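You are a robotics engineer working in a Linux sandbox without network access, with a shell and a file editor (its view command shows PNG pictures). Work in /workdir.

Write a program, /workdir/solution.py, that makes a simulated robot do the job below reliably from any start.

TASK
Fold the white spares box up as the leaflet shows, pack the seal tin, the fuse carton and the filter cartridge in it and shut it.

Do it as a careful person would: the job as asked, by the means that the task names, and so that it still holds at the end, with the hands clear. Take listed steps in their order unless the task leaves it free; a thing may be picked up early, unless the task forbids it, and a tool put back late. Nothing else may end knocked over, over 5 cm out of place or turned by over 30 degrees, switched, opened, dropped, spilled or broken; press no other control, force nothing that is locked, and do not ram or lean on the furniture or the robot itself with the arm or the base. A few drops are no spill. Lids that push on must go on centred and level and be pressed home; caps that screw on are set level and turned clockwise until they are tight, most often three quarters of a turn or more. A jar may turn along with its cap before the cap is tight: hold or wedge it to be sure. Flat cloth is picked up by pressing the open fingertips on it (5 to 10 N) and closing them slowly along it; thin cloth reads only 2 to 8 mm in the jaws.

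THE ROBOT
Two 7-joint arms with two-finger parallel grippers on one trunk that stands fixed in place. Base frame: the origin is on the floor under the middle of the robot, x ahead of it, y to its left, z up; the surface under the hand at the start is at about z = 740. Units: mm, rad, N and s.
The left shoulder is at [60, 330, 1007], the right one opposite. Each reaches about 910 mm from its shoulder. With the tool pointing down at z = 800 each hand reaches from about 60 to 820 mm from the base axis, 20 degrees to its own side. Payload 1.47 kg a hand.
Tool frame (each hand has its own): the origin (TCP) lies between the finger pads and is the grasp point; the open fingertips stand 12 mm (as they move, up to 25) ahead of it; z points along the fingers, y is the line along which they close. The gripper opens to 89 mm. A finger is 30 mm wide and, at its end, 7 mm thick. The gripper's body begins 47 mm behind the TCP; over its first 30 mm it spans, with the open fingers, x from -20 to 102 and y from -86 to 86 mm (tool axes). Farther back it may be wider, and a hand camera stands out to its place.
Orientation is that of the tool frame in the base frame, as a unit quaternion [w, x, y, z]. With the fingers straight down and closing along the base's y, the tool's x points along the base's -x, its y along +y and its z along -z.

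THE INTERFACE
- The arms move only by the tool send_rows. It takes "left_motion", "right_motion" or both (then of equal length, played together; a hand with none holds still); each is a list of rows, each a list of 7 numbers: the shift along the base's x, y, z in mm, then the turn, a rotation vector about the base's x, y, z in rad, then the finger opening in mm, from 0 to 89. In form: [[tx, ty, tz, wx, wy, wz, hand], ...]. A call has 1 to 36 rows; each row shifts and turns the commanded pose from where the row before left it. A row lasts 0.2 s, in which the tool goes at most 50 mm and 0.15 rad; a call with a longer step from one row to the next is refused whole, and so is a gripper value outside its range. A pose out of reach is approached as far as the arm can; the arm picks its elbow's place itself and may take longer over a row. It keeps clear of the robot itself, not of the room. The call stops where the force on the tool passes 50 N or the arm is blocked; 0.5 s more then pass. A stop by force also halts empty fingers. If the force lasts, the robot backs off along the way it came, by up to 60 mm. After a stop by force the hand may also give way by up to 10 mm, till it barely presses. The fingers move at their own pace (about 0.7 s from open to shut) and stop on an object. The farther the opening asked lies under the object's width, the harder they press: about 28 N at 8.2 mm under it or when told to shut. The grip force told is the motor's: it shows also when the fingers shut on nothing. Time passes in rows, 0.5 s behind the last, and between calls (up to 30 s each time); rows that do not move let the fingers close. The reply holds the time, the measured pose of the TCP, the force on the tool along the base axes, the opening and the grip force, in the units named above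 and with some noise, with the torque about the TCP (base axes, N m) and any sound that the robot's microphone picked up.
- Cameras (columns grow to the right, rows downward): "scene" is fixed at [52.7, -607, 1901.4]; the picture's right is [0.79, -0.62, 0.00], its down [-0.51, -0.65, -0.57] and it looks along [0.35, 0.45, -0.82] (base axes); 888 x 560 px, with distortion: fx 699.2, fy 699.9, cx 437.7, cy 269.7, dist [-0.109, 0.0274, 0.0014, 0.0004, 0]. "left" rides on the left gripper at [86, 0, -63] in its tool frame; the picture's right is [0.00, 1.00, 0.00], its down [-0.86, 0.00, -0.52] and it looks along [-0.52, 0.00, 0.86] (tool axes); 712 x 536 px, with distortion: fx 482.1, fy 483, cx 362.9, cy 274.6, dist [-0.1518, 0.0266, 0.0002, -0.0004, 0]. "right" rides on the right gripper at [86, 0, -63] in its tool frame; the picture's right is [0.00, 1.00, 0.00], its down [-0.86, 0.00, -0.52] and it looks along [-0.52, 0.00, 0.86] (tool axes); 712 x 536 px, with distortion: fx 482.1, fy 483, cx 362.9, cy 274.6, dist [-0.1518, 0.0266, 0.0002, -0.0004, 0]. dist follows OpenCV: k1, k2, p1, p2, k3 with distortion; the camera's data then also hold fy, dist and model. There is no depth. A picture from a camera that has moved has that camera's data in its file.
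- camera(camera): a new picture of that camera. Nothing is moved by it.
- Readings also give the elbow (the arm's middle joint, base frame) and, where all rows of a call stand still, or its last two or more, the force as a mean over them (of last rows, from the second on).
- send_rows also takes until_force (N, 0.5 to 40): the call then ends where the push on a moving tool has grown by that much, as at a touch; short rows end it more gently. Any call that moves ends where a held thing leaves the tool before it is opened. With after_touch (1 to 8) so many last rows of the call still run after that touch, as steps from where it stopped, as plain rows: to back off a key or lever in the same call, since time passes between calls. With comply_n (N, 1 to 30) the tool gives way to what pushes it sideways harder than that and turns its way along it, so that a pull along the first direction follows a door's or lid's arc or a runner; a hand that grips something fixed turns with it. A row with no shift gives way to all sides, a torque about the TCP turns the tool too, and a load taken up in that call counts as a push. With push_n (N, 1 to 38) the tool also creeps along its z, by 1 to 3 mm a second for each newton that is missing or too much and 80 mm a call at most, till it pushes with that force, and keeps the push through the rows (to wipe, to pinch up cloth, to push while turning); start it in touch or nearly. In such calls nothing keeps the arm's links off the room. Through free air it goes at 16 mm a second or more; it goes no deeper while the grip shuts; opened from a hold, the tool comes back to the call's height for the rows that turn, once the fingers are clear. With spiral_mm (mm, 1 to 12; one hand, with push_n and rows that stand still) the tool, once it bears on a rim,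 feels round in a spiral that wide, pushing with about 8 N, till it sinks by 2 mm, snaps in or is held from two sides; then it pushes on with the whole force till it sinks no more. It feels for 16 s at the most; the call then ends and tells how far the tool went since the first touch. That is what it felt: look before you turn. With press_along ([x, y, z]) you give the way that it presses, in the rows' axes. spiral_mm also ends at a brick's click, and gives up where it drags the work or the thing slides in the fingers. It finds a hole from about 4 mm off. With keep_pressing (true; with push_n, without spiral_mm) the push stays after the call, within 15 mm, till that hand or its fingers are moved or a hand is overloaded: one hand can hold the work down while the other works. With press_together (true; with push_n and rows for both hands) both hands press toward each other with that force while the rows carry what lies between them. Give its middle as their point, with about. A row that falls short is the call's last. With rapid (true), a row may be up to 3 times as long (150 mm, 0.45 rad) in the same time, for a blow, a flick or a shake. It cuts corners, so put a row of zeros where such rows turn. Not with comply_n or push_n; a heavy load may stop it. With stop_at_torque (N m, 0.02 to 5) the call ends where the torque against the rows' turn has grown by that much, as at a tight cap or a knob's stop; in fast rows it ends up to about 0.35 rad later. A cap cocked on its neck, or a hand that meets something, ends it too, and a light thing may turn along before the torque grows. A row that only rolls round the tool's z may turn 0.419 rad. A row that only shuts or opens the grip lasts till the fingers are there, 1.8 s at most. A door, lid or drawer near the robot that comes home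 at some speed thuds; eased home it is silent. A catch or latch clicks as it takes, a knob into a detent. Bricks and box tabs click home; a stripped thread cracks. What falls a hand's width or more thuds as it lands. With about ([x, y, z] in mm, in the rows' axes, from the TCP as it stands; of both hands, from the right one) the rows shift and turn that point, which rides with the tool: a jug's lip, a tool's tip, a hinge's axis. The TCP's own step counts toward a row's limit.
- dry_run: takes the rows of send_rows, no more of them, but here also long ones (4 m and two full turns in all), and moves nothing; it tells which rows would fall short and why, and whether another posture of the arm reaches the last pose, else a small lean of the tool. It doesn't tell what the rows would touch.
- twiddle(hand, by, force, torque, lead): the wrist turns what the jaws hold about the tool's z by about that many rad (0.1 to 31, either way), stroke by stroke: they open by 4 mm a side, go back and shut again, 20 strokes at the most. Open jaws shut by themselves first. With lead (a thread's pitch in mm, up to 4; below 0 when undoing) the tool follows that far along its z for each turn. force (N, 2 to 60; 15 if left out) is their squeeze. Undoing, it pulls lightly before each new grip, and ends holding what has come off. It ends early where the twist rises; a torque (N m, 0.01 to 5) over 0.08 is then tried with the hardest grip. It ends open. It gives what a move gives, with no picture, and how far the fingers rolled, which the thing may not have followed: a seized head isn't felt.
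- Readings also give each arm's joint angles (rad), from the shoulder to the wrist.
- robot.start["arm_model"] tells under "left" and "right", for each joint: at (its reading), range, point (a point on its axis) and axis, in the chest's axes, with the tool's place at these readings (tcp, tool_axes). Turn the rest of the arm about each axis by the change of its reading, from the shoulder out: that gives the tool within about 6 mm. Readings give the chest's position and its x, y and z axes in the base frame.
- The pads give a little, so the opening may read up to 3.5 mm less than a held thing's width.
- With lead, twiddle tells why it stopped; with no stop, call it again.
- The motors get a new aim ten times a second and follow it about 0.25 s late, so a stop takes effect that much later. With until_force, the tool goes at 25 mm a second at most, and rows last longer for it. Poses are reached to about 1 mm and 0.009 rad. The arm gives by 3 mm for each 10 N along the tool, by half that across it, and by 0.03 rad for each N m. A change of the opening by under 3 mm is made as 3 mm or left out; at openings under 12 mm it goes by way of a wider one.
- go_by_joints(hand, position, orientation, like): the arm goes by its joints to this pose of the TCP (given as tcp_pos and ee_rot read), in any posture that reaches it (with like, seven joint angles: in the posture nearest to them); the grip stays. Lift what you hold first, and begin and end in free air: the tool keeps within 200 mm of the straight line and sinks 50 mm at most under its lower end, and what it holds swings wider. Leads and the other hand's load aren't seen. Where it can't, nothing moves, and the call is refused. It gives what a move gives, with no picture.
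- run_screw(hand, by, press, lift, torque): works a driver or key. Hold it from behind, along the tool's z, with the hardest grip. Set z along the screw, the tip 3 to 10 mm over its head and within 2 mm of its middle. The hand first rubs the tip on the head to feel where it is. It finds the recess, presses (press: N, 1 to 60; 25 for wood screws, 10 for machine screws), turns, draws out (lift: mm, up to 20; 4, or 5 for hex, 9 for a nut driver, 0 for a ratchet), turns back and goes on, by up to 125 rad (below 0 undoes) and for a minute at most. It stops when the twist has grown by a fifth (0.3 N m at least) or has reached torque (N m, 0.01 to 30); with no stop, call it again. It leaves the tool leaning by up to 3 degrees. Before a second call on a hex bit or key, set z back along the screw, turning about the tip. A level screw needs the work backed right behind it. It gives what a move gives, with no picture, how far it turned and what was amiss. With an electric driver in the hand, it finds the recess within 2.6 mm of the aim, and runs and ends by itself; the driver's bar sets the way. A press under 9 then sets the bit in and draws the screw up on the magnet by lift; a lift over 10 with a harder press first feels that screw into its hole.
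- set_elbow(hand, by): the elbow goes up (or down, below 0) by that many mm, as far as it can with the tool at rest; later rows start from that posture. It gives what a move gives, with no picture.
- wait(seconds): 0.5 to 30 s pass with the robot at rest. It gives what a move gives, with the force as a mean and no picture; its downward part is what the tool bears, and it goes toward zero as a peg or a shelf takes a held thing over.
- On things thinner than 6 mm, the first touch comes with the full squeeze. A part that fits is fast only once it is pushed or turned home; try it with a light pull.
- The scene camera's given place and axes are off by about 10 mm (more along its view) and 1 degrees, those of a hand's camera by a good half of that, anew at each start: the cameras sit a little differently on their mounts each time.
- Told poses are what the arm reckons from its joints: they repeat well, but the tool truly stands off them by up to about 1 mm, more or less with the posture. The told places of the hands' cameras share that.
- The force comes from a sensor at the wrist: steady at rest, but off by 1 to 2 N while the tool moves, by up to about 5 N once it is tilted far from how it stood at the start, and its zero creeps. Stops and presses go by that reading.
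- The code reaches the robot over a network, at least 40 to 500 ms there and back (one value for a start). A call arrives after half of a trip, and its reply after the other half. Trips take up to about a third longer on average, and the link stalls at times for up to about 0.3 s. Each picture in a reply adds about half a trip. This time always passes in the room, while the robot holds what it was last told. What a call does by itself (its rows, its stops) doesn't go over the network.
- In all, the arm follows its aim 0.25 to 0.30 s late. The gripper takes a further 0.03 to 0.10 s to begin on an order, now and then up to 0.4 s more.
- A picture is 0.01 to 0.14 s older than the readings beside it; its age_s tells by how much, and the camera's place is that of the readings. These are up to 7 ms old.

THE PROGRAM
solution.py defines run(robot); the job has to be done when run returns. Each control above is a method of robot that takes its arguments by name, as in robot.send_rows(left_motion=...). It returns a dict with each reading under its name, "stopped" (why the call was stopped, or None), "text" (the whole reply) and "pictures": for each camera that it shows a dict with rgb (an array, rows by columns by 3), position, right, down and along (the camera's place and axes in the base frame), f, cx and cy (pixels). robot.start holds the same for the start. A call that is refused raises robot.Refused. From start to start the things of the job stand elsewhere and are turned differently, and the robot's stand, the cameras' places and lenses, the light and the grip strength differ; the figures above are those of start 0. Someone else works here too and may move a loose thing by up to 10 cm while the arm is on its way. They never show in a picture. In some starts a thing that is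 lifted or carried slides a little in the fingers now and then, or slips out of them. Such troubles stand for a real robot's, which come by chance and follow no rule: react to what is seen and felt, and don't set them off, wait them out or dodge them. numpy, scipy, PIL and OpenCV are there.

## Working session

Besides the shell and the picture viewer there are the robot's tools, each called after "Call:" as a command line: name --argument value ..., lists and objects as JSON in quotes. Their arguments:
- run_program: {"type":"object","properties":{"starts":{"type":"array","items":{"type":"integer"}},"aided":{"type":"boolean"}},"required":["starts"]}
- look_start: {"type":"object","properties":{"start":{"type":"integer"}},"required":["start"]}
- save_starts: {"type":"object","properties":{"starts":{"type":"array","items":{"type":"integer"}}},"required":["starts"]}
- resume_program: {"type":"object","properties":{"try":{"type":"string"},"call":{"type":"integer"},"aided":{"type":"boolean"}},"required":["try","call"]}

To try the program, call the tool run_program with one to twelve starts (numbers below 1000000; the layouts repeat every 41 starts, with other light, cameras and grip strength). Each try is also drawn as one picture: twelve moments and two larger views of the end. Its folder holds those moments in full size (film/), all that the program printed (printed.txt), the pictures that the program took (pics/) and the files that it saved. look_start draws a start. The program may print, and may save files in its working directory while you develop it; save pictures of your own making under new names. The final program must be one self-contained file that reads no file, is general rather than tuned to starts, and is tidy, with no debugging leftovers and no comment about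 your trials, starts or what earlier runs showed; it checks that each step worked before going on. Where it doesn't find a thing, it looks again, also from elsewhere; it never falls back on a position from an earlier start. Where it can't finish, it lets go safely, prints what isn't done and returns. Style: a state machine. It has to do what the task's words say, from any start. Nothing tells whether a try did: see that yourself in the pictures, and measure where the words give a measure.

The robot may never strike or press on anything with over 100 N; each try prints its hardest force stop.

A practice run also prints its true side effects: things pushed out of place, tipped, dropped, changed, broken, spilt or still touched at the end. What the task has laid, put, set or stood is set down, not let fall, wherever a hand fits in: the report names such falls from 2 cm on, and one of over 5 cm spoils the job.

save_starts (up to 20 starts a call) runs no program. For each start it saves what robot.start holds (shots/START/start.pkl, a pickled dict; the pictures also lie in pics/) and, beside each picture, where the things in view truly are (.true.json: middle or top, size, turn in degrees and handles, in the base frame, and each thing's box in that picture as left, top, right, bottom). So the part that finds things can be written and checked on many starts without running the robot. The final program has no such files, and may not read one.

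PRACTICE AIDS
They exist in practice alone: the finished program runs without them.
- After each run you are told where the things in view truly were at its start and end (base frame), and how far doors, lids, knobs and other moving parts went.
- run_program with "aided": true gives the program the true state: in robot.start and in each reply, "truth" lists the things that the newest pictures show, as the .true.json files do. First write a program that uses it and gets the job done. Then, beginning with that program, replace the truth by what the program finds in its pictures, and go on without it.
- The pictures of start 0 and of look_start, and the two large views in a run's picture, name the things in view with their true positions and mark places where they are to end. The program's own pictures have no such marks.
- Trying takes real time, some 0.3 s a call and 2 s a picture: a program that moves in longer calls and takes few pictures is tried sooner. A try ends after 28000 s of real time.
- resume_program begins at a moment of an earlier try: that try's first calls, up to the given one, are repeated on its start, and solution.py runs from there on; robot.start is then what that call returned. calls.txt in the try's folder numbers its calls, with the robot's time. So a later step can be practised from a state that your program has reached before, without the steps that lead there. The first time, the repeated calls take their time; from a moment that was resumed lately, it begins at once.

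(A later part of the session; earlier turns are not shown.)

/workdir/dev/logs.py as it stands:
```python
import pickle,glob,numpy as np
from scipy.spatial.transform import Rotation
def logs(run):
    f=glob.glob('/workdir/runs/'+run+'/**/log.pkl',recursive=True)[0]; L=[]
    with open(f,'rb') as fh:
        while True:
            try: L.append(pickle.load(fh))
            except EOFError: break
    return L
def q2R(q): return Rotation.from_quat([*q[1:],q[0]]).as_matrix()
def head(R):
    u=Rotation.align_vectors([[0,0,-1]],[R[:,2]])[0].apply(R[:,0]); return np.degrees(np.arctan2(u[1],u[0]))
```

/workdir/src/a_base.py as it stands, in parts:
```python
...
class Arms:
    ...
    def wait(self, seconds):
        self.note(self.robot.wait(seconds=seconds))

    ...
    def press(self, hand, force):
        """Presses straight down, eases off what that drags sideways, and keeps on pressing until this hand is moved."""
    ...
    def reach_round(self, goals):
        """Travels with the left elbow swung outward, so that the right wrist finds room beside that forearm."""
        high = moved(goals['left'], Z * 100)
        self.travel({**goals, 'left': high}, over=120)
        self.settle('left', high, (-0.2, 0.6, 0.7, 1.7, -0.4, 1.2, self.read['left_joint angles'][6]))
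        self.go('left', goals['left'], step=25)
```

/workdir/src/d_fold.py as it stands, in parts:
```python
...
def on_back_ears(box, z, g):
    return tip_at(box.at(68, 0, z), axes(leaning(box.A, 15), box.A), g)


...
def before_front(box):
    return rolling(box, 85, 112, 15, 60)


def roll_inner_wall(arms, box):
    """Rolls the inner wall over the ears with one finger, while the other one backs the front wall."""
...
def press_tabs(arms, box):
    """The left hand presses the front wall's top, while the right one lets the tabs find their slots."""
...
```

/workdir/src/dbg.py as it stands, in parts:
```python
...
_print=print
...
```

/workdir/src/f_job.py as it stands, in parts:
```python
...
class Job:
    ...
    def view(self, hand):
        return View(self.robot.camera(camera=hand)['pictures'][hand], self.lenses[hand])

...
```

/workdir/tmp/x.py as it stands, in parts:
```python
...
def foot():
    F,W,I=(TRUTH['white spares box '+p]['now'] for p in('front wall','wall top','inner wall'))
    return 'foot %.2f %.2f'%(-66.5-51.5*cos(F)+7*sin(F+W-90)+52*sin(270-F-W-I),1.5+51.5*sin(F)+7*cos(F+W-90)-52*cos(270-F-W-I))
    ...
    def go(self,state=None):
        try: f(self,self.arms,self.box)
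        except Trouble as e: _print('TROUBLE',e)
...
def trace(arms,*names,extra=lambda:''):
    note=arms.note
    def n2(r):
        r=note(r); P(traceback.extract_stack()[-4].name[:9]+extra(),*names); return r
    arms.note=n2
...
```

```bash
cd /workdir && cat src/f_job.py
```

```text
# ---------------------------------------------------------------- the job

OTHER = {'left': 'right', 'right': 'left'}
PARKED = {hand: looking_down(430, 420 * OUTWARD[hand], 460, 0, 10) for hand in HANDS}
OVERVIEW = {'left': looking_down(540, 250, 500), 'right': looking_down(540, -170, 500)}
SURVEY = {'left': [looking_down(500, 280, 420, 80, 22), looking_down(520, 90, 420, -80)],
          'right': [looking_down(470, -120, 400, -80, 26), looking_down(500, 70, 420, 80)]}
SEARCH = [('right', -40, 80), ('right', -440, -80), ('right', -260, 80), ('left', 420, 80), ('left', 140, -80)]
HAND_HIGH = np.vstack([patch(-50, 50, -86, 86, pitch=50), patch(50, 115, -20, 20, pitch=40)])
WALLS = np.vstack([patch(-57, -57, -78, 78, pitch=4), patch(62, 62, -78, 78, pitch=4),
                   patch(-57, 62, -78, -78, pitch=4), patch(-57, 62, 78, 78, pitch=4)])
Carried = namedtuple('Carried', 'hand name point heading hang')     # where from, and how far it hangs below the tips


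class Job:
    """A state machine: each state is a method that names the next state."""

    # For each state: how often it may be entered, and where to go on after trouble in it.
    STATES = {
        'survey': (3, 'survey'),
        'inspect_tray': (40, 'inspect_tray'),
        'plan': (40, 'inspect_tray'),
        'make_room': (8, 'inspect_tray'),
        'drag': (14, 'inspect_tray'),
        'raise_sides': (4, 'inspect_tray'),
        'fold_ears': (3, 'inspect_tray'),
        'raise_front': (4, 'inspect_tray'),
        'roll_front': (4, 'inspect_tray'),
        'pack': (18, 'inspect_tray'),
        'lay_flat': (5, 'inspect_tray'),
        'inspect_lid': (12, 'inspect_lid'),
        'turn_tray': (4, 'inspect_lid'),
        'crease': (4, 'inspect_lid'),
        'raise_lid': (3, 'inspect_lid'),
        'close_lid': (3, 'inspect_shut'),
        'catch_lid': (2, 'inspect_shut'),
        'tuck_lid': (5, 'inspect_shut'),
        'inspect_shut': (8, 'inspect_shut'),
    }

    def __init__(self, robot):
        self.robot, self.arms = robot, Arms(robot)
        self.lenses = {hand: Lens() for hand in HANDS}
        self.box = self.room = self.way = self.needed = self.blocking = self.carried = self.flush = None
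        self.flat, self.fold, self.todo = True, 'raise_sides', [-1, 1]
        self.folded = {}                # for flaps that have been lifted: whether their folding went through
        self.spares, self.askew, self.visits = {}, {}, Counter()
        self.fallen = {}                # for spares that have slipped: the tries left at taking them out of the tray
        self.undone = ['folding the box', 'packing the spares', 'shutting the lid']

    def run(self, state='survey'):
        troubles = Counter()
        while state != 'done':
            self.visits[state] += 1
            limit, after_trouble = self.STATES[state]
            if self.visits[state] > limit or troubles[state] > 4:
                print('Giving up at %s.' % state)
                break
            try:
                state = getattr(self, state)()
            except (Trouble, self.robot.Refused) as trouble:
                print('Trouble in %s: %s' % (state, trouble))
                troubles[state] += 1
                self.back_off()
                state = after_trouble
        self.back_off()
        print('Not done: %s.' % ', '.join(self.undone) if self.undone else 'The box is folded, packed and shut.')

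    def finished(self, step):
        self.undone = [other for other in self.undone if other != step]

    def back_off(self):
        """Sets down what is carried, lets go of all else and takes the hands clear; one that holds down goes last."""
        arms = self.arms

        def let_go(hand):
            if hand in arms.strain:
                arms.release(hand)
            elif arms.width(hand) > arms.aim[hand].g + 2:
                arms.shift(hand, 0 * Z, min(89, arms.width(hand) + 20), rest=2)
            arms.shift(hand, Z * beyond(TABLE + 75, tip_of(arms.aim[hand])[2]), step=15)

        steps = [self.put_back, *(partial(let_go, hand) for hand in sorted(HANDS, key=arms.strain.__contains__)),
                 lambda: arms.travel(PARKED, over=200), *(partial(arms.settle, h, PARKED[h]) for h in HANDS)]
        for step in steps:
            for hand in HANDS:
                arms.sync(hand)
            with suppress(Trouble, self.robot.Refused):
                step()

    # ---- looking

    def view(self, hand):
        return View(self.robot.camera(camera=hand)['pictures'][hand], self.lenses[hand])

    def look(self, goals, over=130):
        """Takes both hands to these poses, with the arms well set, and gives their views."""
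        self.arms.travel(goals, over)
        for hand in HANDS:
            self.arms.settle(hand, goals[hand])
        return [self.view(hand) for hand in HANDS]

    def watching(self, hand, aside, eye=35, target=35):
        """A look at the box from this hand's side, or from as near to there as the arm reaches with ease."""
        wish = np.maximum(self.box.at(eye, 0, 450) + Y * aside * OUTWARD[hand], (380, -np.inf, 0))
        easy = vec(400, 200 * OUTWARD[hand], wish[2])
        poses = [looking(point, self.box.at(target, 0)) for point in np.linspace(wish, easy, 21)]
        return min(poses, key=lambda pose: beyond(stretch(hand, pose), 590))

    def locate(self, sure, maybe, aside, eye, target):
        """Finds the box by a part that is sure to show; gives both hands' views and which other parts show too."""
        for goals, half in (({h: self.watching(h, aside, eye, target) for h in HANDS}, 140), (OVERVIEW, 280)):
            views = self.look(goals)
            box = fit_box(views, [sure], self.box, (14, 7, 3))
            if showing(views, sure, box) < 0.7:
                box = match_box(views, [sure], self.box.o, half, self.box.deg + np.arange(-48, 49, 3))
                box = fit_box(views, [sure], box, (14, 7, 3))
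            if showing(views, sure, box) < 0.7:
                continue
            parts = [part for part in maybe if showing(views, part, box) > 0.6]
            expected, self.box = self.box, fit_box(views, [sure, *parts], box, (4, 3))
            if goals is OVERVIEW or np.linalg.norm(self.box.o - expected.o) > 40:
                raise Trouble('the box is not where it was left')
            return views, parts
        raise Trouble('the box is not to be seen')

    def confirm(self, parts, hands=HANDS):
        if any(shifted(self.view(hand), parts, self.box) for hand in hands):
            raise Trouble('the box has moved')

    def spot(self, name, views, middle=vec(520, 0, 0), half=560, floor=0):
        """Notes where a spare shows best in these views; tells whether it does. A fallen one may lie any way up."""
        spare, fallen = SPARES[name], name in self.fallen
        limit = 1.3 if spare.round else 2.2
        looks = [spare, UPTURNED[name]] if fallen and name in UPTURNED else [spare]
        found = [(misfit, place) for view, look in product(views, looks)
                 for misfit, place in view.spares(look, middle, half, floor)
                 if misfit < limit + 3.5 * fallen and self.room.on_table(place)]
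        if found:
            misfit, self.spares[name] = min(found, key=lambda item: item[0])
            self.askew[name] = misfit > limit
        return bool(found)

    def search(self, names):
        """Looks from one place after another until all these spares are found."""
        for hand, y, heading in SEARCH:
            if not names:
                return
            self.arms.travel({hand: looking_down(self.room.edge + 190, y, 410, heading, 27),
                              OTHER[hand]: PARKED[OTHER[hand]]}, over=250)
            views = [self.view(hand)]
            names = [name for name in SPARES if not self.spot(name, views) and name in names]
        if names:
            raise Trouble('not to be seen: ' + ', '.join(names))

    def revisit(self, name, hand, floor=0):
        """Checks a spare's place, and searches if it is gone. Under glare only a little of its colour shows."""
        place, views = self.spares[name], []
        for camera in (hand, OTHER[hand]):
            views.append(self.view(camera))
            if self.spot(name, views[-1:], place.o, 130, floor):
                return True
        if coloured(views, SPARES[name], place.world(SPARES[name].body) + Z * 20) > 0.08:
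            return True
        self.search([name])
        return False

    # ---- handling the spares

    def points_of(self, names):
        return np.vstack([self.spares[name].world(SPARES[name].body) for name in names])

    def grip_for(self, name):
        """The best hand and heading to take a spare with, and the room that the fingers have then."""
        spare, place = SPARES[name], self.spares[name]
        others = self.points_of([other for other in SPARES if other != name])
        if 'folding the box' not in self.undone:
            others = np.vstack([others, self.box.world(WALLS)])
        choices = []
        for hand in HANDS:
            for heading in range(-90, 91, 10) if spare.round else wrap(place.deg + vec(90, -90)):
                room = finger_room(name, place, heading, others)
                cost = beyond(10, room) ** 2 + (heading / 45) ** 2 + beyond(abs(heading), 130)
                cost += 10 * self.room.crowding(place.o[None], Place(*place.o[:2], heading).world(HAND_HIGH))
                reach = stretch(hand, over_spare(place.o, heading, spare.width, 75))
                cost += beyond(reach, 620) ** 2 + 50 * ((place.o[1] - self.box.o[1] - 80) * OUTWARD[hand] < 0)
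                choices.append((cost, hand, heading, room))
        return min(choices)[1:]

    def first_to_take(self, name):
        """This spare, or else the neighbour that leaves the fingers no room at it."""
        if self.grip_for(name)[2] > 2:
            return name
        others = [other for other in SPARES if other != name and not self.packed(other)]
        return min(others, key=lambda other: gap(self.points_of([name]), self.points_of([other])), default=name)

    def take(self, name):
        """Looks at a spare from close by and grips it. Tells whether it was still there."""
        arms, width, place = self.arms, SPARES[name].width, self.spares[name]
        hand, heading, _ = self.grip_for(name)
        arms.travel({hand: over_spare(place.o, heading, width, 75, width + 24),
                     OTHER[hand]: self.watching(OTHER[hand], 280)}, over=100)
        if not self.revisit(name, hand) or np.linalg.norm(self.spares[name].o - place.o) > 12:
            return False
        heading += 0 if SPARES[name].round else wrap(2 * (self.spares[name].deg - place.deg)) / 2
        point = self.spares[name].o
        top, highest, slack = (57, 30, 9) if name in self.fallen else (27, 12, 4.5)
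        arms.go(hand, *(over_spare(point, heading, width, z, width + 12) for z in (70, top)), step=20)
        hang = top - arms.lower(hand, top - 7, top - 10, force=3, step=4)
        if hang > highest:
            raise Trouble('the fingers came down on something')
        arms.shift(hand, 0 * Z, width - 9, rest=3)
        if not -4.5 < arms.width(hand) - width < slack:
            raise Trouble('the %s is not between the fingers' % name)
        self.carried = Carried(hand, name, point, heading, max(7, hang))
        return True

    def carry(self, *stations):
        """Takes the spare through these (point, heading, height of its underside)."""
        hand, name, _, _, hang = self.carried
        width = SPARES[name].width
        why, _ = self.arms.send({hand: [over_spare(point, heading, width, z + hang) for point, heading, z in stations]},
                                step=24, swing=0.12)
        if why:
            self.arms.shift(hand, 0 * Z, rest=1)
        if self.arms.width(hand) < width - 6:
            self.carried, self.fallen[name] = None, 4
            self.spares[name] = Place(*self.arms.pose(hand).p[:2], self.spares[name].deg)
            raise Trouble('the %s slipped out of the fingers' % name)
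        if why:
            raise Trouble('the arm was stopped ' + why)

    def set_down(self, point, heading):
        """Lowers the spare until it stands, and lets go."""
        arms, (hand, name, _, _, hang) = self.arms, self.carried
        width = SPARES[name].width
        self.carry((point, heading, 40))
        if arms.lower(hand, 38 + hang, 33, force=2.5, step=2.5) < 23:
            raise Trouble('the %s came down on something' % name)
        arms.shift(hand, 0 * Z, width + 7, rest=2)
        self.carried, self.spares[name] = None, Place(*point[:2], heading + 90)
        self.fallen.pop(name, None)
        arms.go(hand, *(over_spare(point, heading, width, z, g) for z, g in ((60, width + 7), (90, 89))), step=20)

    def put_back(self):
        if self.carried:
            hand, _, point, heading, _ = self.carried
            self.carry((vec(*self.arms.aim[hand].p[:2], TABLE), heading, 64), (point, heading, 64))
            self.set_down(point, heading)

    def packed(self, name):
        a, l, _ = self.box.local(self.points_of([name])).T
        return a.min() > -52 and a.max() < 60 and abs(l).max() < 72

    def spot_in_tray(self, name):
        """The spare's own place in the tray, or the nearest one that is still free, and the hand's heading there."""
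        spare = SPARES[name]
        others = [other for other in SPARES if other != name]
        others = np.vstack([WALLS, self.box.local(self.points_of(others))])
        spots = np.vstack([[*spare.spot, 0], patch(-30, 38, -48, 48, pitch=4)])
        fingers = patch(-15, 15, -spare.width / 2 - 14, spare.width / 2 + 14, pitch=5)
        choices = []
        for deg in (0, -30, 30, -60, 60, 90):
            room = gap(spots[:, None] + np.vstack([spare.body @ turn(Z, 90).T, fingers]) @ turn(Z, deg).T, others)
            cost = np.linalg.norm(spots - spots[0], axis=1) + 30 * beyond(4, room) + abs(deg) / 3
            choices.append((cost.min(), deg, np.argmin(cost)))
        _, deg, best = min(choices)
        return self.box.world(spots[best]), wrap(2 * (self.box.deg + deg)) / 2

    # ---- folding

    def above(self, flap):
        return flap.above(89 if flap.name in self.folded else 45)

    def fold_flap(self, hand, flap):
        """Folds a flap over, and gives the force without load. One that has been up before is straddled, not lifted."""
        g, free = self.above(flap).g, self.arms.force(hand)
        if flap.name not in self.folded:
            lift_flap(self.arms, hand, flap)
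        self.folded[flap.name] = False
        fold_over(self.arms, hand, flap, g)
        self.folded[flap.name] = True
        return free

    def to_fold(self, flap, views, under, least=0.8):
        """Whether a flap's folding was broken off, or it still hides the table at these points."""
        return not self.folded.get(flap.name, True) or bare(views, self.box.world(under)) < least

    # ---- the states

    def survey(self):
        """Finds the blank, the spares and the free table, and learns how the cameras sit."""
        arms = self.arms
        arms.follow({hand: [Pose(vec(400, 260 * OUTWARD[hand], 1130), arms.aim[hand].R, 89)] for hand in HANDS})
        for hand in HANDS:
            arms.settle(hand, OVERVIEW[hand])
        views = [self.view(hand) for hand in HANDS]
        for hand in HANDS:
            for pose in SURVEY[hand]:
                arms.travel({hand: pose, OTHER[hand]: PARKED[OTHER[hand]]}, over=300)
                views.append(self.view(hand))
        box = match_box(views, FLAT, vec(540, 60, TABLE), 300, range(-180, 180, 4))
        self.box = fit_box(views, FLAT, box, (14, 7, 5, 4, 3), list(self.lenses.values()))
        if np.mean([showing(views, part, self.box) for part in FLAT]) < 0.6:
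            raise Trouble('the blank is not to be seen')
        self.room = Room(views, self.box)
        self.search([name for name in SPARES if not self.spot(name, views)])
        self.room.measure(self.spares)
        return 'plan'

    def inspect_tray(self):
        """Looks how far the tray has come, which checks the last step and tells the next one."""
        views, parts = self.locate('lid', ('front', 'sides', 'rim'), 125, -70, 35)
        box, across = self.box, {-1: views[:1], 1: views[1:]}
        for name, place in list(self.spares.items()):
            self.spot(name, views, place.o, 150)
        if self.to_fold(inner_wall(box), views, patch(-138, -130, -60, 60), 0.3):
            sides = [side for side in (-1, 1)
                     if self.to_fold(side_wall(box, side), views, patch(-40, 40, side * 104, side * 122))]
            ears = [(side, end) for side in (1, -1) for end in (-1, 1)
                    if bare(across[side], box.world(patch(end * 96, end * 106, side * 85, side * 85, 30, 2))) < 0.6]
            self.fold, self.todo = 'raise_sides' if sides else 'fold_ears' if ears else 'raise_front', sides or ears
            self.flat = len(sides) == 2
            return 'plan'
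        rolled = 'rim' in parts and bare(views, box.world(patch(-110, -90, -60, 60))) > 0.8
        if not rolled or 'click' not in self.arms.heard:
            self.fold, self.flat = 'roll_front', False
            return 'plan'
        self.finished('folding the box')
        return 'pack'

    def plan(self):
        """Decides whether the next fold can be made where the box lies, and what is in the way."""
        slack = (12 if self.flat else 70) + beyond(self.visits['drag'], 4) ** 2
        goal = self.room.place_to_fold(self.box, self.spares, slack)
        self.way = [] if goal is self.box else self.room.way(self.box, goal, BLANK, self.spares)
        self.needed = np.vstack([goal.world(FOLD_LOW), *(place.world(BLANK) for place in self.way)])
        hits = in_way(self.needed[:, :2], self.spares, 8 if self.flat else 0)
        self.blocking = [name for name, hit in zip(self.spares, hits) if hit]
        return 'make_room' if self.blocking else 'drag' if self.way else self.fold

    def make_room(self):
        name = self.first_to_take(self.blocking[0])
        if self.take(name):
            hand, _, point, heading, _ = self.carried
            aside = self.room.spot_aside(hand, name, self.spares, self.needed)
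            self.carry((point, heading, 40), (aside, heading, 40))
            self.set_down(aside, heading)
        return 'inspect_tray'

    def drag(self):
        """Slides the box along its way, as far as the wrists can turn with it."""
        way = list(takewhile(lambda place: abs(place.deg - self.way[0].deg) < 62, self.way))
        way = way[:1] + way[:0:-3][::-1]
        middle = Place(*np.mean([numbers(way[0]), numbers(way[-1])], axis=0))
        touch = partial(on_blank, middle) if self.flat else on_base
        self.arms.travel({'right': self.watching('right', 280), **touch(way[0], 25)}, over=130)
        self.confirm(FLAT if self.flat else ('lid',))
        slide(self.arms, way, touch)
        self.box = Place(*way[-1].o[:2], wrap(way[-1].deg))
        return 'inspect_tray'

    def raise_sides(self):
        for side in self.todo:
            hand, holder, flap = HAND_AT[side], HAND_AT[-side], side_wall(self.box, side)
            self.arms.travel({hand: self.above(flap), holder: over_base(self.box, side)})
            self.confirm(('front', 'lid'))
            hold(self.arms, holder, 26)
            self.fold_flap(hand, flap)
            let_rise(self.arms, hand, flap)
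        return 'inspect_tray'

    def fold_ears(self):
        arms, box = self.arms, self.box
        for side, ears in groupby(self.todo, key=lambda ear: ear[0]):
            hand, holder, ends = HAND_AT[side], HAND_AT[-side], [end for _, end in ears]
            arms.travel({hand: over_ear(box, side, ends[0]), holder: over_base(box, side)})
            self.confirm(('front', 'lid'))
            hold(arms, holder, 26)
            for end in ends:
                arms.travel({hand: over_ear(box, side, end)}, over=75)
                fold_ear(arms, box, side, end)
            straighten(arms, box, side)
        return 'inspect_tray'

    def raise_front(self):
        arms, box = self.arms, self.box
        arms.reach_round({'right': self.above(inner_wall(box)), 'left': behind_front(box)})
        self.confirm(('lid',))
        hold(arms, 'left', 28)
        free = self.fold_flap('right', inner_wall(box))
        raise_front_wall(arms, box, free)
        return 'inspect_tray'

    def roll_front(self):
        arms, box = self.arms, self.box
        arms.reach_round({'right': before_front(box), 'left': on_back_ears(box, 80, 89)})
        self.confirm(('lid',), ['left'])
        hold_sides(arms, box)
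        roll_inner_wall(arms, box)
        press_tabs(arms, box)
        return 'inspect_tray'

    def pack(self):
        """Puts the next spare in its place. One that fell into the tray stays there only if it cannot be taken."""
        loose = [name for name, tries in self.fallen.items() if tries > 0 and self.grip_for(name)[2] > 2]
        loose += [name for name in SPARES if not self.packed(name)]
        if not loose:
            self.finished('packing the spares')
            return 'turn_tray'
        name = self.todo = self.first_to_take(loose[0])
        if name in self.fallen:
            self.fallen[name] -= 1
            if self.askew.get(name):
                return 'lay_flat'
        if self.take(name):
            hand, _, point, heading, _ = self.carried
            (spot, turned), way = self.spot_in_tray(name), self.box.o - point
            before = point + unit(way) * beyond(np.linalg.norm(way), 150)
            self.carry((point, heading, 40), (before, heading, 40), (before, heading, 64), (spot, turned, 64))
            self.confirm(('lid',), [OTHER[hand]])
            self.set_down(spot, turned)
            self.revisit(name, hand, CARD)
        return 'pack'

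    def lay_flat(self):
        """Takes a spare that has fallen askew to a free place, and lets go of it aslant, so that it settles flat."""
        arms, name = self.arms, self.todo
        if self.take(name):
            hand, _, point, heading, _ = self.carried
            aside = self.room.spot_aside(hand, name, self.spares, self.box.world(FOLD_LOW))
            self.carry((point, heading, 64), (aside, heading, 64), (aside, heading, 40))
            held = arms.aim[hand]
            arms.go(hand, tip_at(tip_of(held), held.R @ turn(Y, 36), held.g))
            arms.lower(hand, 65, 20, force=2.5, step=2.5)
            self.carried, self.spares[name], self.askew[name] = None, Place(*aside[:2], heading + 90), False
            arms.shift(hand, 0 * Z, SPARES[name].width + 20, rest=3)
            arms.shift(hand, Z * 70, step=15)
        return 'inspect_tray'

    def inspect_lid(self):
        """Looks how far the lid has come, which checks the last step and tells the next one."""
        views, parts = self.locate('rim', ('lid',), 150, 85, 85)
        box = self.box
        if 'lid' in self.folded:
            return 'close_lid'
        if 'lid' in parts and self.room.place_to_shut(box, 25 * self.visits['turn_tray']) is not box:
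            return 'turn_tray'
        self.todo = [side for side in (1, -1)
                     if self.to_fold(wing(box, side), views, patch(175, 205, side * 100, side * 112))]
        self.todo += [0] * int(self.to_fold(tuck(box), views, patch(272, 275, -45, 45), 0.5))
        return 'crease' if self.todo else 'raise_lid'

    def turn_tray(self):
        """Takes the tray by its front wall and swings it round, so that both hands reach its lid."""
        arms = self.arms
        way = self.room.way(self.box, self.room.place_to_shut(self.box), TRAY, {}, gripped=True)
        arms.travel({'right': on_front_wall(self.box, 70, 32), 'left': self.watching('left', 280)}, over=100)
        self.confirm(('lid',), ['left'])
        pinch(arms, 'right', on_front_wall(self.box, 31, 32), 10)
        arms.go('right', *(on_front_wall(place, 31, 0) for place in way[:0:-3][::-1]), step=12, swing=0.07)
        unpinch(arms, 'right', Z * 40)
        self.box = way[-1]
        return 'inspect_lid'

    def crease(self):
        """Folds the wings (sides 1 and -1) and the tuck (0) while the lid still lies flat."""
        arms, box = self.arms, self.box
        flaps = [wing(box, side) if side else tuck(box) for side in self.todo]
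        arms.travel({'left': self.above(flaps[0]), 'right': over_lid(box)})
        hold(arms, 'right', 34)
        for side, flap in zip(self.todo, flaps):
            if flap is not flaps[0]:
                arms.travel({'left': self.above(flap)})
            free = self.fold_flap('left', flap)
            if side:
                set_wing(arms, free)
                let_rise(arms, 'left', flap)
            else:
                arms.go('left', flap.pad(30, 45, 15, 45), flap.pad(32, 70, 15, 45), step=14)
        return 'inspect_lid'

    def raise_lid(self):
        arms, box = self.arms, self.box
        arms.travel({'right': on_far_side(box, 70, 32), 'left': on_wing(box, 0, 30, 55)}, over=100)
        pinch(arms, 'right', on_far_side(box, 31, 32), CARD)
        swing_lid(arms, box)
        self.folded['lid'] = True
        unpinch(arms, 'right', Z * 40)
        return 'inspect_lid'

    def close_lid(self):
        bring_lid_over(self.arms, self.box)
        return 'tuck_lid'

    def catch_lid(self):
        """Gets back to a lid that has stayed part of the way down."""
        astride = astride_lid(self.box, 147)
        goals = {'left': moved(astride, -astride.R[:, 2] * 50), 'right': thumb(self.box, -112, 78, 25)}
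        self.arms.travel(goals, over=190)
        self.arms.go('left', astride, step=8)
        return 'tuck_lid'

    def tuck_lid(self):
        tuck_in(self.arms, self.box)
        self.flush = press_lid(self.arms, self.box)
        return 'inspect_shut'

    def inspect_shut(self):
        """A shut lid hides the spares from above, and does not hide the table before the box from behind."""
        views, _ = self.locate('rim', (), 130, -60, 0)
        box = self.box
        inside = box.world(patch(-55, 60, -70, 70, 23, 4))
        if any(coloured(views, SPARES[name], inside) > 0.025 for name in ('fuse carton', 'filter cartridge')):
            return 'close_lid'
        self.arms.travel({'left': looking(box.at(230, 0, 280), box.at(-30, 0, RIM))}, over=200)
        if not self.flush or bare([self.view('left')], box.world(patch(-77, -75, -60, 60, 54, 5))) < 0.5:
            return 'catch_lid'
        self.finished('shutting the lid')
        return 'done'


def run(robot):
    Job(robot).run()
```

```bash
cd /workdir && cat src/e_lid.py; cat tmp/x.py; cat dev/res.py; cat dev/roll.py; cat dev/front.py
```

```text
# ---------------------------------------------------------------- the lid
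# The tray stands with its lid to the robot's left. The right hand holds it, the left one works the lid.

def wing(box, side):
    return Flap(HAND_AT[side] + ' wing', box.at(191, side * 75), box.L * side, 43.5, box.A, 172, lean=10)


def tuck(box):
    """It is creased only so far that it clears the table and still glides into the box."""
    return Flap('tuck', box.at(237, 0), box.A, 42, -box.L, 100)


def over_lid(box):
    """Where the right hand holds while the wings and the tuck are creased."""
    return over_hold(box.at(135, 0), -box.A, 30, -box.A, 56)


def set_wing(arms, free):
    """Presses a folded wing flat for a moment, so that it comes to lean inward and passes inside the side wall."""
    bear_on(arms, 'left', -Z, 7.5, free)
    arms.wait(1.5)


def on_front_wall(box, z, g):
    return tip_at(box.at(-62.5, 0, z), axes(-Z, -box.L), g)


def on_far_side(box, z, g):
    """Gripped there, the tray cannot tip up when its lid is raised."""
    return tip_at(box.at(5, -81.5, z + 3), axes(leaning(-box.A, 20), -box.A), g)


def pinch(arms, hand, pose, thickness):
    """Goes round a wall of the box with the fingers open, and grips it."""
    arms.go(hand, pose, step=12)
    arms.shift(hand, 0 * Z, 0, rest=3)
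    still_pinched(arms, hand, thickness)


def still_pinched(arms, hand, thickness):
    if not thickness / 2 < arms.width(hand) < thickness + 4:
        raise Trouble('the card is not between the %s fingers' % hand)


def unpinch(arms, hand, away):
    arms.shift(hand, 0 * Z, 31, rest=1)
    arms.shift(hand, away, step=16)


def on_wing(box, t, g, back=0):
    """The hand round the near, inward leaning wing, when lid and back wall have swung up together by t degrees."""
    swing, inward = turn(-box.L, t), turn(box.A, 7)
    R = swing @ inward @ axes(leaning(box.A, 45), box.A)
    point = box.at(66.5, 0, MID) + swing @ (box.A * 108 + box.L * 75 + inward @ Z * 21)
    return tip_at(point - R[:, 2] * back, R, 3)._replace(g=g)


def swing_lid(arms, box):
    """Creases the foot of the back wall, so that the lid comes to rest off the table."""
    pinch(arms, 'left', on_wing(box, 0, 30), CARD)
    arms.go('left', *(on_wing(box, t, 0) for t in (10, 20, 30, 40, 50, 58, 64, 55, 45, 35, 27)), step=12, swing=0.1)
    still_pinched(arms, 'left', CARD)
    unpinch(arms, 'left', -arms.aim['left'].R[:, 2] * 60)


def stick(box, a, z, lean, g=0):
    """The leading edge of the left hand's finger that faces the front wall, at this place."""
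    R = axes(leaning(box.A, lean), -box.L)
    return tip_at(box.at(a, 0, z) + R[:, 1] * np.sign(R[:, 1] @ box.A) * 7, R, g, -box.A)


def behind_lid(box, wall, t, r, lean, g=0):
    """That fingertip on the outside of the lid, r from its crease, with back wall and lid raised to these angles."""
    a = 66.5 + 51 * cos(wall) + r * cos(t) + MID * sin(t)
    z = MID + 51 * sin(wall) + r * sin(t) - MID * cos(t)
    if t + lean < 90:
        under = 119.5 - r
        a, z = a + under * (cos(t) - sin(lean)), z + under * (sin(t) - cos(lean))
    return stick(box, a, z, lean, g)


def astride_lid(box, t, g=70):
    """One finger on the lid, the other one backing the back wall."""
    return behind_lid(box, 90, t, np.interp(t, [147, 155], [56, 62.3]) / sin(t - 90), 35, g)


def thumb(box, a, z, lean):
    """The right hand's fingers at the front, with the inner edge of their tips at this place."""
    R = axes(leaning(-box.A, lean), -box.A)
    return tip_at(box.at(a, 0, z) + R[:, 0] * 15, R, 40)


def bring_lid_over(arms, box):
    """Pushes the lid up, gets under the back wall and stands it up, then tips the lid over the tray."""
    arms.travel({'right': thumb(box, -58, 78, 25), 'left': stick(box, 268, 70, 45)}, over=190)
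    hold(arms, 'right', 15)
    free = arms.force('left')

    def push(path, step):
        arms.go('left', *path, step=step)
        if np.linalg.norm(arms.force('left') - free) > 10:
            raise Trouble('the lid is caught on something')

    rise = [(20, 24, 102), (25, 35, 100), (30, 45, 102), (38, 60, 104), (46, 75, 105), (53, 88, 106)]
    push([stick(box, 244, 36, 45), stick(box, 222, 32, 45), *(behind_lid(box, *p, 45) for p in rise)], 15)
    push([stick(box, a, z, 48) for a, z in [(120, 115), (126, 60), (124, 16)]], 15)
    push([stick(box, 68 + 40 * cos(t), 40 * sin(t), 48) for t in (24, 35, 50, 65, 80, 91)], 7)
    tip = [(90, 2, 45), (94, 20, 45), (102, 40, 45), (117, 52, 42), (132, 62, 38), (147, 69, 35)]
    push([behind_lid(box, 90, *p) for p in tip], 8)
    arms.go('left', *(astride_lid(box, 147, g) for g in (0, 25, 50, 70)), step=4)


def tuck_in(arms, box):
    """Bends the tuck back and lowers the lid, until the tuck's edge is behind the front wall."""
    arms.release('right', aside=-box.A * 14)
    arms.go('right', thumb(box, -112, 78, 25), thumb(box, -112, 115, 12), step=15)
    arms.go('left', astride_lid(box, 150), astride_lid(box, 155), step=8)
    bend = [(-76, 115), (-66.5, 95), (-62, 88), (-55, 83), (-47, 80)]
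    arms.go('right', *(thumb(box, *p, 12) for p in bend), step=8)
    arms.follow({'left': [astride_lid(box, t) for t in (159, 163, 167)],
                 'right': [thumb(box, *p, 12) for p in [(-47, 72), (-48, 65), (-50, 60)]]}, step=4)
    arms.go('right', thumb(box, -62, 62, 12), thumb(box, -80, 70, 12), thumb(box, -80, 100, 12), step=10)


def press_lid(arms, box):
    """Takes the lid nearly down and presses it home. Tells whether it came flush with the front wall."""
    arms.go('left', astride_lid(box, 172), astride_lid(box, 175), step=4)
    arms.go('right', thumb(box, -42, 100, 0), thumb(box, -42, 72, 0), step=15)
    flush = 12 < arms.lower('right', 24, 14, force=12, step=3) < 22
    arms.shift('left', Z * 30 + box.A * 30, step=8)
    arms.shift('right', Z * 10, step=3)
    arms.follow({hand: [moved(arms.aim[hand], Z * 130 + Y * 40 * OUTWARD[hand])] for hand in HANDS}, step=25)
    return flush


def shut_poses(box):
    """The poses in shutting that take the longest reach."""
    yield 'right', over_lid(box)
    yield 'right', on_far_side(box, 70, 32)
    yield 'right', thumb(box, -42, 100, 0)
    yield 'left', wing(box, -1).above()
    yield 'left', astride_lid(box, 167)


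# ---------------------------------------------------------------- carrying and dragging

def over_spare(point, heading, width, z, g=None):
    """The hand upright, so that its tips stand z over the point once they have shut to this width."""
    return tip_at(point + Z * z, axes(-Z, turn(Z, heading) @ X), width)._replace(g=width - 9 if g is None else g)


def finger_room(name, place, heading, others):
    """How far the open fingers round a spare stay from the points of other things."""
    inner = SPARES[name].width / 2 + 6
    fingers = np.vstack([patch(-15, 15, side * inner, side * (inner + 11), pitch=5) for side in (1, -1)])
    return gap(Place(*place.o[:2], heading).world(fingers), others)


def on_blank(middle, place, z):
    """Both hands' shut fingers over the flat blank at `place`, set so that they stand well when it is at `middle`."""
    poses = {}
    for hand in HANDS:
        point = middle.o + Y * 108 * OUTWARD[hand]
        reach = (point - SHOULDER[hand]) * (1, 1, 0)
        R = axes(leaning(-unit(reach), np.interp(np.linalg.norm(reach), [540, 700], [0, 20])), reach)
        poses[hand] = tip_at(place.world(middle.local(point)) + Z * z, place.R @ middle.R.T @ R, 0)
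    return poses


def on_base(place, z):
    """The left hand's open fingers over the base, between walls that are up."""
    return {'left': tip_at(place.at(0, 0, z), axes(-Z, place.A), 70)}


def slide(arms, way, touch):
    """Presses the hands on the card where `touch` puts them, and leads it through these places."""
    first = touch(way[0], 0)
    free = {hand: arms.force(hand) for hand in first}
    for hand in first:
        hold(arms, hand, 10)
    offset = {hand: arms.aim[hand].p - pose.p for hand, pose in first.items()}
    arms.follow({h: [moved(touch(place, 0)[h], offset[h]) for place in way[1:]] for h in first}, step=6, swing=0.06)
    lag = {hand: (free[hand] - arms.force(hand)) * vec(1, 1, 0) / STIFFNESS for hand in first}
    arms.follow({hand: [moved(arms.aim[hand], lag[hand])] for hand in first})
    arms.release(*first)
def P(tag,*names):
    names=names or ('front wall','wall top','inner wall')
    a=JOB.arms; b=JOB.box
    s=' '.join('%s=%.1f'%(''.join(w[0] for w in n.split()).upper(),TRUTH['white spares box '+n]['now']) for n in names if 'white spares box '+n in TRUTH)
    t=TRUTH['white spares box']
    for h in HANDS: s+=' |%s %s f=%s w%.1f'%(h[0],','.join('%.1f'%v for v in b.local(tip_of(a.pose(h)))),','.join('%.0f'%v for v in a.force(h)@b.R),a.width(h))
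    print('#%d'%_calls[0],tag,s,'box %.1f,%.1f,%.1f'%(*b.local(vec(*t['centre']))[:2],wrap(t['yaw']+90-b.deg)),'tilt',t['tilt'],a.read.get('heard','')); a.read.pop('heard',0)
def foot():
    F,W,I=(TRUTH['white spares box '+p]['now'] for p in('front wall','wall top','inner wall'))
    return 'foot %.2f %.2f'%(-66.5-51.5*cos(F)+7*sin(F+W-90)+52*sin(270-F-W-I),1.5+51.5*sin(F)+7*cos(F+W-90)-52*cos(270-F-W-I))
def only(f):
    def go(self,state=None):
        try: f(self,self.arms,self.box)
        except Trouble as e: _print('TROUBLE',e)
    Job.run=go
def trace(arms,*names,extra=lambda:''):
    note=arms.note
    def n2(r):
        r=note(r); P(traceback.extract_stack()[-4].name[:9]+extra(),*names); return r
    arms.note=n2
LID=('back wall','lid','lid flap','left lid wing','right lid wing')
# dev/res.py RUN CALL STATE [python lines run on job] : builds a solution.py that resumes RUN after CALL in STATE
import sys,base64,zlib,os,subprocess
exec(open('/workdir/dev/rv.py').read())
run,n,st=sys.argv[1],int(sys.argv[2]),sys.argv[3]
S=state(run,n); f='/workdir/runs/%s/room.pkl'%run
if os.path.exists(f): R=pickle.load(open(f,'rb'))
else:
    s0=state(run,13); r=Room(views(run,*[c[0] for c in cams(run) if c[0]<=13]),Place(*s0['box'])); R=(np.packbits(r.open),r.edge,s0['spares'])
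def plain(x):
    if isinstance(x,dict): return {k:plain(v) for k,v in x.items()}
    if isinstance(x,(list,tuple)): return [plain(v) for v in x]
    if isinstance(x,np.ndarray): return x.tolist()
    if isinstance(x,np.generic): return x.item()
    return x
blob=base64.b64encode(zlib.compress(bytes(R[0]))).decode()
open('/workdir/tmp/resume.py','w').write('''
import base64,zlib
def run(robot):
    global JOB
    job=JOB=Job(spy(robot)); S=%r; R=%r
    for h,(fix,gain) in S['lens'].items(): job.lenses[h].fix,job.lenses[h].gain=vec(*fix),vec(*gain)
    job.box=Place(*S['box']); job.spares={n:Place(*p) for n,p in S['spares'].items()}; job.undone=S['undone']
    job.folded=S.get('folded',{}); job.arms.floor=S.get('floor',{'left':1.5,'right':1.5}); job.visits['turn_tray']=int(abs(job.box.deg-90)<20 and 'packing the spares' not in job.undone)
    job.arms.heard=S.get('heard','click' if 'folding the box' not in job.undone else '')
    r=job.room=Room.__new__(Room); r.level=grid(vec(560,0,TABLE),720,4); r.edge=R[0]
    r.open=np.unpackbits(np.frombuffer(zlib.decompress(base64.b64decode(%r)),np.uint8))[:361*361].reshape(361,361)>0
    r.measure({n:Place(*p) for n,p in R[1].items()})
    with open('room.pkl','wb') as fh: pickle.dump((np.packbits(r.open),r.edge,R[1]),fh)
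    %s
    job.run(%r)
'''%(plain(S),plain(R[1:]),blob,'; '.join(sys.argv[4:]) or 'pass',st))
subprocess.run(['/workdir/dev/mk.sh','tmp/resume.py',*os.environ.get('X','').split()])
# dev/roll.py NNN... : front wall / wall top / inner wall along roll_front
import sys,glob,os; sys.path.insert(0,'/workdir/dev')
from logs import *
for pat in sys.argv[1:]:
  for d in sorted(glob.glob('/workdir/runs/%s_*'%pat)):
    T={}; s=''; k=0
    for n,name,kw,r in logs(os.path.basename(d)):
        for t in r.get('truth',[]): T[t['name']]=t
        st=r['stack']
        if name=='camera': continue
        g=lambda *e:'/'.join('%.0f'%T['white spares box '+p]['now'] for p in e)
        if st and st[-1]=='roll_inner_wall':
            if r['stopped']: continue
            k+=1
            if k>4: break
            R=Rotation.from_euler('z',r['box'][2],degrees=True).as_matrix(); f=np.array(r['right_wrist_force'])@R
            b=(np.array(T['white spares box']['centre'])-[*r['box'][:2],0])@R
            s+=' | %-10s'%g('front wall','wall top','inner wall')+' s%s'%g('left side','right side')+(' e%s'%g('left back ear','right back ear') if k<3 else ' f%.0f,%.0f'%(f[0],f[2]))+' a%.0f'%b[0]+(' w%.0f'%r['right_width'] if k==4 else '')
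    print('%-12s'%os.path.basename(d).replace('start',''),s)
# dev/front.py RUN... : angles along crease_front
import sys; sys.path.insert(0,'/workdir/dev')
from logs import *
import glob
for pat in sys.argv[1:]:
  for d in sorted(glob.glob('/workdir/runs/%s*'%pat)):
    run=d.split('/')[-1]; line=''; T={}
    try: edge=pickle.load(open(d+'/room.pkl','rb'))[1]
    except Exception: edge=0
    for n,name,kw,r in logs(run):
        st=r['stack']
        for t in r.get('truth',[]): T[t['name']]=t
        if 'raise_front' not in st:
            if line: print(line); line=''
            continue
        if not line: line='%-12s d%3.0f:'%(run,r['box'][0]-edge)
        if st[-1] in('roll_up','fold_over','raise_front_wall') and 'white spares box front wall' in T:
            line+=' %s%s'%(st[-1][0],'/'.join('%.0f'%T['white spares box '+p]['now'] for p in('front wall','wall top','inner wall')))
```

```bash
cd /workdir && python dev/front.py 094 091 && python dev/roll.py 094 091
```

```text
094_start208 d153: r3/2/1 r-0/19/29 f-0/5/10 f44/11/13 r7/24/40 r1/24/48 r50/12/30 f9/15/45 f87/10/30 r41/10/30
094_start339 d142: r3/2/2 r8/17/24 f-0/4/9 f43/11/14 r8/22/42 r1/22/50 r47/11/33 f8/12/46 f86/9/33 r41/9/32
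094_start505 d187: r-0/20/26 f0/4/7 f43/13/12 r7/26/38 r1/26/44 r49/14/30 f13/15/40 f86/12/30 r41/12/30
094_start543 d194: r-0/20/25 f-0/4/7 f13/74/23 r2/55/16 r-0/56/16 r48/35/10 f17/40/11 f88/33/10 r41/33/10
094_start602 d153: r3/2/2 r-0/17/34 f0/3/12 f14/52/54 r2/36/38 r-0/37/41 r48/24/25 f18/26/28 f89/22/25 r42/22/25
094_start617 d192: r-0/23/22 f0/6/5 f9/80/21 r2/57/13 r-0/59/14 r45/40/9 f16/43/9 f86/36/9 r41/36/8
094_start673 d193: r-0/21/23 f-0/5/6 f10/77/23 r1/56/14 r-0/57/15 r43/44/10 f19/38/10 f85/37/10 r40/37/10
094_start702 d187: r-0/18/28 f0/3/8 f12/24/84 r1/13/65 r0/13/64 r50/11/42 f20/9/43 f88/9/42 r41/9/42
094_start745 d190: r-0/21/25 f-0/5/7 f11/72/27 r2/53/18 r-0/54/19 r45/42/12 f14/40/14 f87/32/12 r41/32/12
094_start788 d153: r3/2/1 r-0/22/27 f0/6/9 f44/14/11 r6/31/37 r-0/31/44 r48/17/26 f6/21/41 f88/14/26 r41/14/26
091_start123 d194: r-0/20/21 f-0/5/5 f10/73/22 r2/52/13 r-0/54/14 r44/38/9 f19/37/9 f82/37/9 r39/37/9
091_start130 d189: r-0/22/23 f-0/5/6 f11/74/22 r3/54/15 r-0/56/16 r44/41/10 f16/38/10 f85/34/10 r40/34/10
091_start170 d196: r-0/21/22 f-0/5/6 f13/73/20 r2/56/13 r-0/56/14 r45/38/9 f19/38/9 f83/37/9 r40/37/8
091_start208 d152: r3/2/2 r12/19/15 f0/5/2 f40/23/6 r6/45/17 r-0/52/17 r47/38/6 f16/43/6 f85/37/6 r40/37/6
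091_start258 d244: r-0/20/26 f-0/5/8 f10/72/29 r1/53/19 r-0/54/20 r47/36/13 f20/36/13 f86/32/13 r41/32/13
091_start296 d146: r3/2/1 r-0/21/26 f0/5/8 f11/70/27 r2/51/18 r-0/53/20 r46/34/12 f16/39/14 f86/32/12 r40/32/12
091_start339 d140: r3/2/2 r-0/22/28 f-0/6/10 f44/12/12 r7/25/39 r0/25/48 r49/13/30 f7/15/45 f86/11/30 r41/11/30
091_start385 d213: r-0/20/25 f0/4/7 f10/69/31 r2/50/20 r-0/51/22 r44/37/14 f16/36/15 f85/32/14 r40/32/14
091_start430 d198: r-0/22/23 f0/5/6 f42/15/12 r6/34/30 r1/37/33 r47/25/18 f12/31/23 f86/24/18 r40/23/18
091_start473 d154: r3/2/1 r-0/20/28 f0/5/9 f13/69/27 r3/51/19 r-0/54/21 r48/33/12 f17/37/13 f86/32/12 r40/31/12
091_start505 d192: r-0/18/27 f-0/3/8 f42/12/14 r6/23/41 r2/23/47 r48/11/31 f10/13/44 f84/10/31 r41/9/31
091_start543 d190: r-0/20/23 f0/4/6 f12/74/21 r2/55/14 r-0/56/15 r46/36/9 f17/39/10 f85/35/9 r40/35/9
094_208       | 38/10/30   s92/92 e84/83 a-0 | 90/22/55   s92/92 e88/87 a-0 | 88/24/122  s90/92 f0,3 a1 | 91/56/123  s91/92 f-2,0 a-0 w9
094_339       | 38/9/32    s92/92 e86/84 a-1 | 91/19/57   s81/82 e92/92 a1 | 89/20/108  s83/83 f-1,22 a2 | 90/45/116  s86/86 f3,8 a0 w23
094_505       | 39/12/30   s92/92 e88/88 a0 | 90/23/52   s90/92 e90/90 a0 | 88/25/122  s91/92 f2,1 a0 | 91/57/123  s91/92 f-2,-0 a-2 w9
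094_543       | 38/33/10   s92/92 e82/84 a-1 | 90/58/16   s92/92 e86/86 a-1 | 89/96/47   s92/92 f-1,4 a-0 | 90/70/110  s91/92 f-3,1 a-1 w9
094_602       | 38/22/25   s92/92 e85/85 a-2 | 90/38/38   s92/92 e88/88 a-2 | 90/65/80   s92/92 f-2,5 a-2 | 90/60/119  s92/92 f3,-1 a1 w9
094_617       | 38/36/8    s92/92 e85/85 a-0 | 90/61/13   s92/92 e90/89 a1 | 88/98/46   s92/92 f0,5 a1 | 90/70/110  s92/90 f-2,2 a-0 w9
094_673       | 38/37/10   s90/92 e87/86 a-2 | 90/59/15   s90/92 e88/86 a-2 | 90/98/45   s90/92 f-2,4 a-2 | 90/70/110  s90/92 f-2,3 a0 w9
094_702       | 39/9/42    s92/92 e85/85 a-2 | 90/15/65   s92/92 e86/87 a-2 | 89/20/128  s92/92 f1,3 a2 | 91/29/134  s92/91 f-2,0 a-6 w22
094_745       | 38/32/12   s92/92 e85/85 a-1 | 90/57/19   s92/92 e87/87 a-1 | 89/83/64   s92/92 f-1,4 a-1 | 90/70/110  s89/92 f0,0 a1 w9
094_788       | 38/14/26   s92/92 e84/84 a-1 | 90/28/47   s91/92 e90/89 a-1 | 87/38/110  s91/92 f1,1 a1 | 91/57/122  s91/92 f-2,-0 a0 w9
091_123       | 36/37/9    s92/92 e80/81 a0 | 90/59/14   s92/92 e84/85 a0 | 88/97/47   s92/92 f1,3 a0 | 90/70/110  s92/92 f-2,2 a-2 w10
091_130       | 37/34/10   s92/92 e79/81 a-1 | 90/58/15   s92/92 e82/85 a-1 | 89/98/46   s92/92 f-0,5 a-1 | 90/70/110  s92/92 f-1,2 a-1 w10
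091_170       | 38/37/8    s92/92 e82/82 a-0 | 90/59/13   s92/92 e85/85 a-0 | 88/98/46   s92/92 f-1,5 a-0 | 90/70/110  s92/92 f-2,2 a-1 w10
091_208       | 38/37/6    s92/92 e81/79 a0 | 90/62/10   s92/92 e88/84 a0 | 88/98/47   s92/92 f-1,5 a0 | 90/70/110  s92/92 f-2,4 a0 w9
091_258       | 38/32/13   s92/92 e80/80 a-1 | 90/55/19   s92/92 e85/85 a-1 | 90/94/50   s92/92 f-2,4 a-1 | 90/70/110  s90/92 f-1,1 a-1 w10
091_296       | 36/32/12   s92/92 e82/82 a-1 | 90/56/18   s91/92 e88/88 a-1 | 88/98/47   s92/92 f2,4 a0 | 90/70/110  s92/92 f-0,0 a-2 w9
091_339       | 39/11/30   s92/92 e84/83 a0 | 90/22/54   s92/92 e88/89 a0 | 88/24/122  s92/92 f-1,1 a0 | 91/54/124  s92/92 f-2,-0 a-1 w10
091_385       | 38/32/14   s92/92 e81/83 a-2 | 90/55/21   s92/90 e82/87 a-2 | 89/98/45   s92/90 f-1,5 a-1 | 90/70/110  s92/90 f-3,3 a-1 w9
091_430       | 38/23/18   s92/92 e83/82 a-1 | 90/44/30   s92/92 e86/86 a-1 | 90/67/79   s92/92 f-3,5 a-0 | 90/66/114  s92/92 f1,-1 a2 w9
091_473       | 38/31/12   s92/92 e79/82 a-1 | 90/54/19   s92/92 e81/87 a-1 | 88/96/50   s92/92 f-1,5 a-1 | 90/70/110  s92/90 f-2,5 a-2 w10
091_505       | 39/9/31    s92/92 e82/81 a-0 | 90/20/56   s92/90 e83/86 a-0 | 88/21/124  s92/90 f-1,3 a-0 | 91/58/122  s90/92 f-2,-1 a-0 w9
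091_543       | 36/35/9    s92/92 e77/80 a-0 | 90/60/15   s92/92 e78/86 a-0 | 89/98/44   s92/92 f1,3 a-0 | 90/70/110  s92/92 f-4,3 a-1 w9
```

```bash
cd /workdir && cat > tmp/e.py <<'EOF'
@only
def e(self,arms,box):
    arms.reach_round({'right': before_front(box), 'left': on_back_ears(box, 80, 89)})
    trace(arms,'front wall','wall top','inner wall','left side','right side',extra=lambda:' '+foot())
    arms.go('left', on_back_ears(box, 60, 89), step=12)
    arms.go('left', on_back_ears(box, 55, 86), on_back_ears(box, 49.5, 70), step=1.5)
    arms.press('left', 8)
    try: roll_inner_wall(arms, box)
    except Trouble as t: _print('T',t)
    self.view('left'); self.view('right')
    press_tabs(arms, box)
    arms.wait(2)
EOF
X="tmp/x.py tmp/e.py" python dev/res.py 094_start702 138 roll_front; cat src/dbg.py; ls runs | tail -5
```

```text
# ---- development aids
import pickle, sys, traceback
_print=print
def print(*a):
    with open('dbg.txt','a') as fh: _print(*a,file=fh)
    if str(a[0]).startswith(('Not done','The box is')): _print(*a)
_calls=[0]; _prev=[]; TRUTH={}
def spy(robot):
    class S:
        start=robot.start; Refused=robot.Refused
        def __getattr__(s,n):
            f=getattr(robot,n)
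            def g(**kw):
                r=f(**kw); _calls[0]+=1
                st=[fr.name for fr in traceback.extract_stack()[:-1] if fr.filename.endswith('solution.py') and fr.name not in('run','send','follow','go','w','<lambda>','<listcomp>','note')]
                d={k:v for k,v in r.items() if k not in('pictures','text')}; d['stack']=st; d['box']=numbers(JOB.box) if JOB.box else None
                with open('log.pkl','ab') as fh: pickle.dump((_calls[0],n,kw,d),fh)
                for t in r.get('truth',[]): TRUTH[t['name']]=t
                if r.get('heard'): print('   heard #%d'%_calls[0],r['heard'],st[-2:])
                why=r.get('stopped')
                if why and 'as much as was asked' not in why and 'left the tool' not in why: print('   STOP #%d'%_calls[0],why[:90],st[-3:])
                return r
            return g
    return S()
def ang(T):
    s=['%s=%.0f'%(''.join(w[0] for w in n.split()[3:]).upper() if len(n.split())>4 else n.split()[3],t['now']) for n,t in sorted(T.items()) if 'now' in t and abs(t['now'])>=1 and n.startswith('white')]
    b=T.get('white spares box')
    if b: s+=['@%.0f,%.0f,%.0f'%(*b['centre'][:2],wrap(b['yaw']+90))]+(['TILT%s'%b['tilt']] if b['tilt'] else [])
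    return s
def _wrap(name):
    f=getattr(Job,name)
    def w(self):
        try: nxt=f(self)
        except Trouble: nxt='!'; raise
        finally:
            a=ang(TRUTH); e=''
            b=TRUTH.get('white spares box')
            if b and self.box and name.startswith(('inspect','survey')): e='err %.0f,%.0f,%.1f'%(*(self.box.o[:2]-b['centre'][:2]),wrap(self.box.deg-b['yaw']-90))
            print('%s #%d t%.0f %s'%(name,_calls[0],self.arms.read['time_s'],e),' '.join(x for x in a if x not in _prev)); _prev[:]=a
            with open('state_%03d.pkl'%_calls[0],'wb') as fh: pickle.dump(dict(lens={h:(l.fix,l.gain) for h,l in self.lenses.items()},box=self.box and numbers(self.box),spares={n:numbers(p) for n,p in self.spares.items()},undone=self.undone,fallen=self.fallen,folded=self.folded,floor=self.arms.floor,heard=self.arms.heard),fh)
            if name=='survey' and self.room:
                with open('room.pkl','wb') as fh: pickle.dump((np.packbits(self.room.open),self.room.edge,{n:numbers(p) for n,p in self.spares.items()}),fh)
        return nxt
    setattr(Job,name,w)
for _n in Job.STATES: _wrap(_n)
def run(robot):
    global JOB
    JOB=Job(spy(robot)); JOB.run()
094_start702
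094_start745
094_start788
095_start339
096_start339
```

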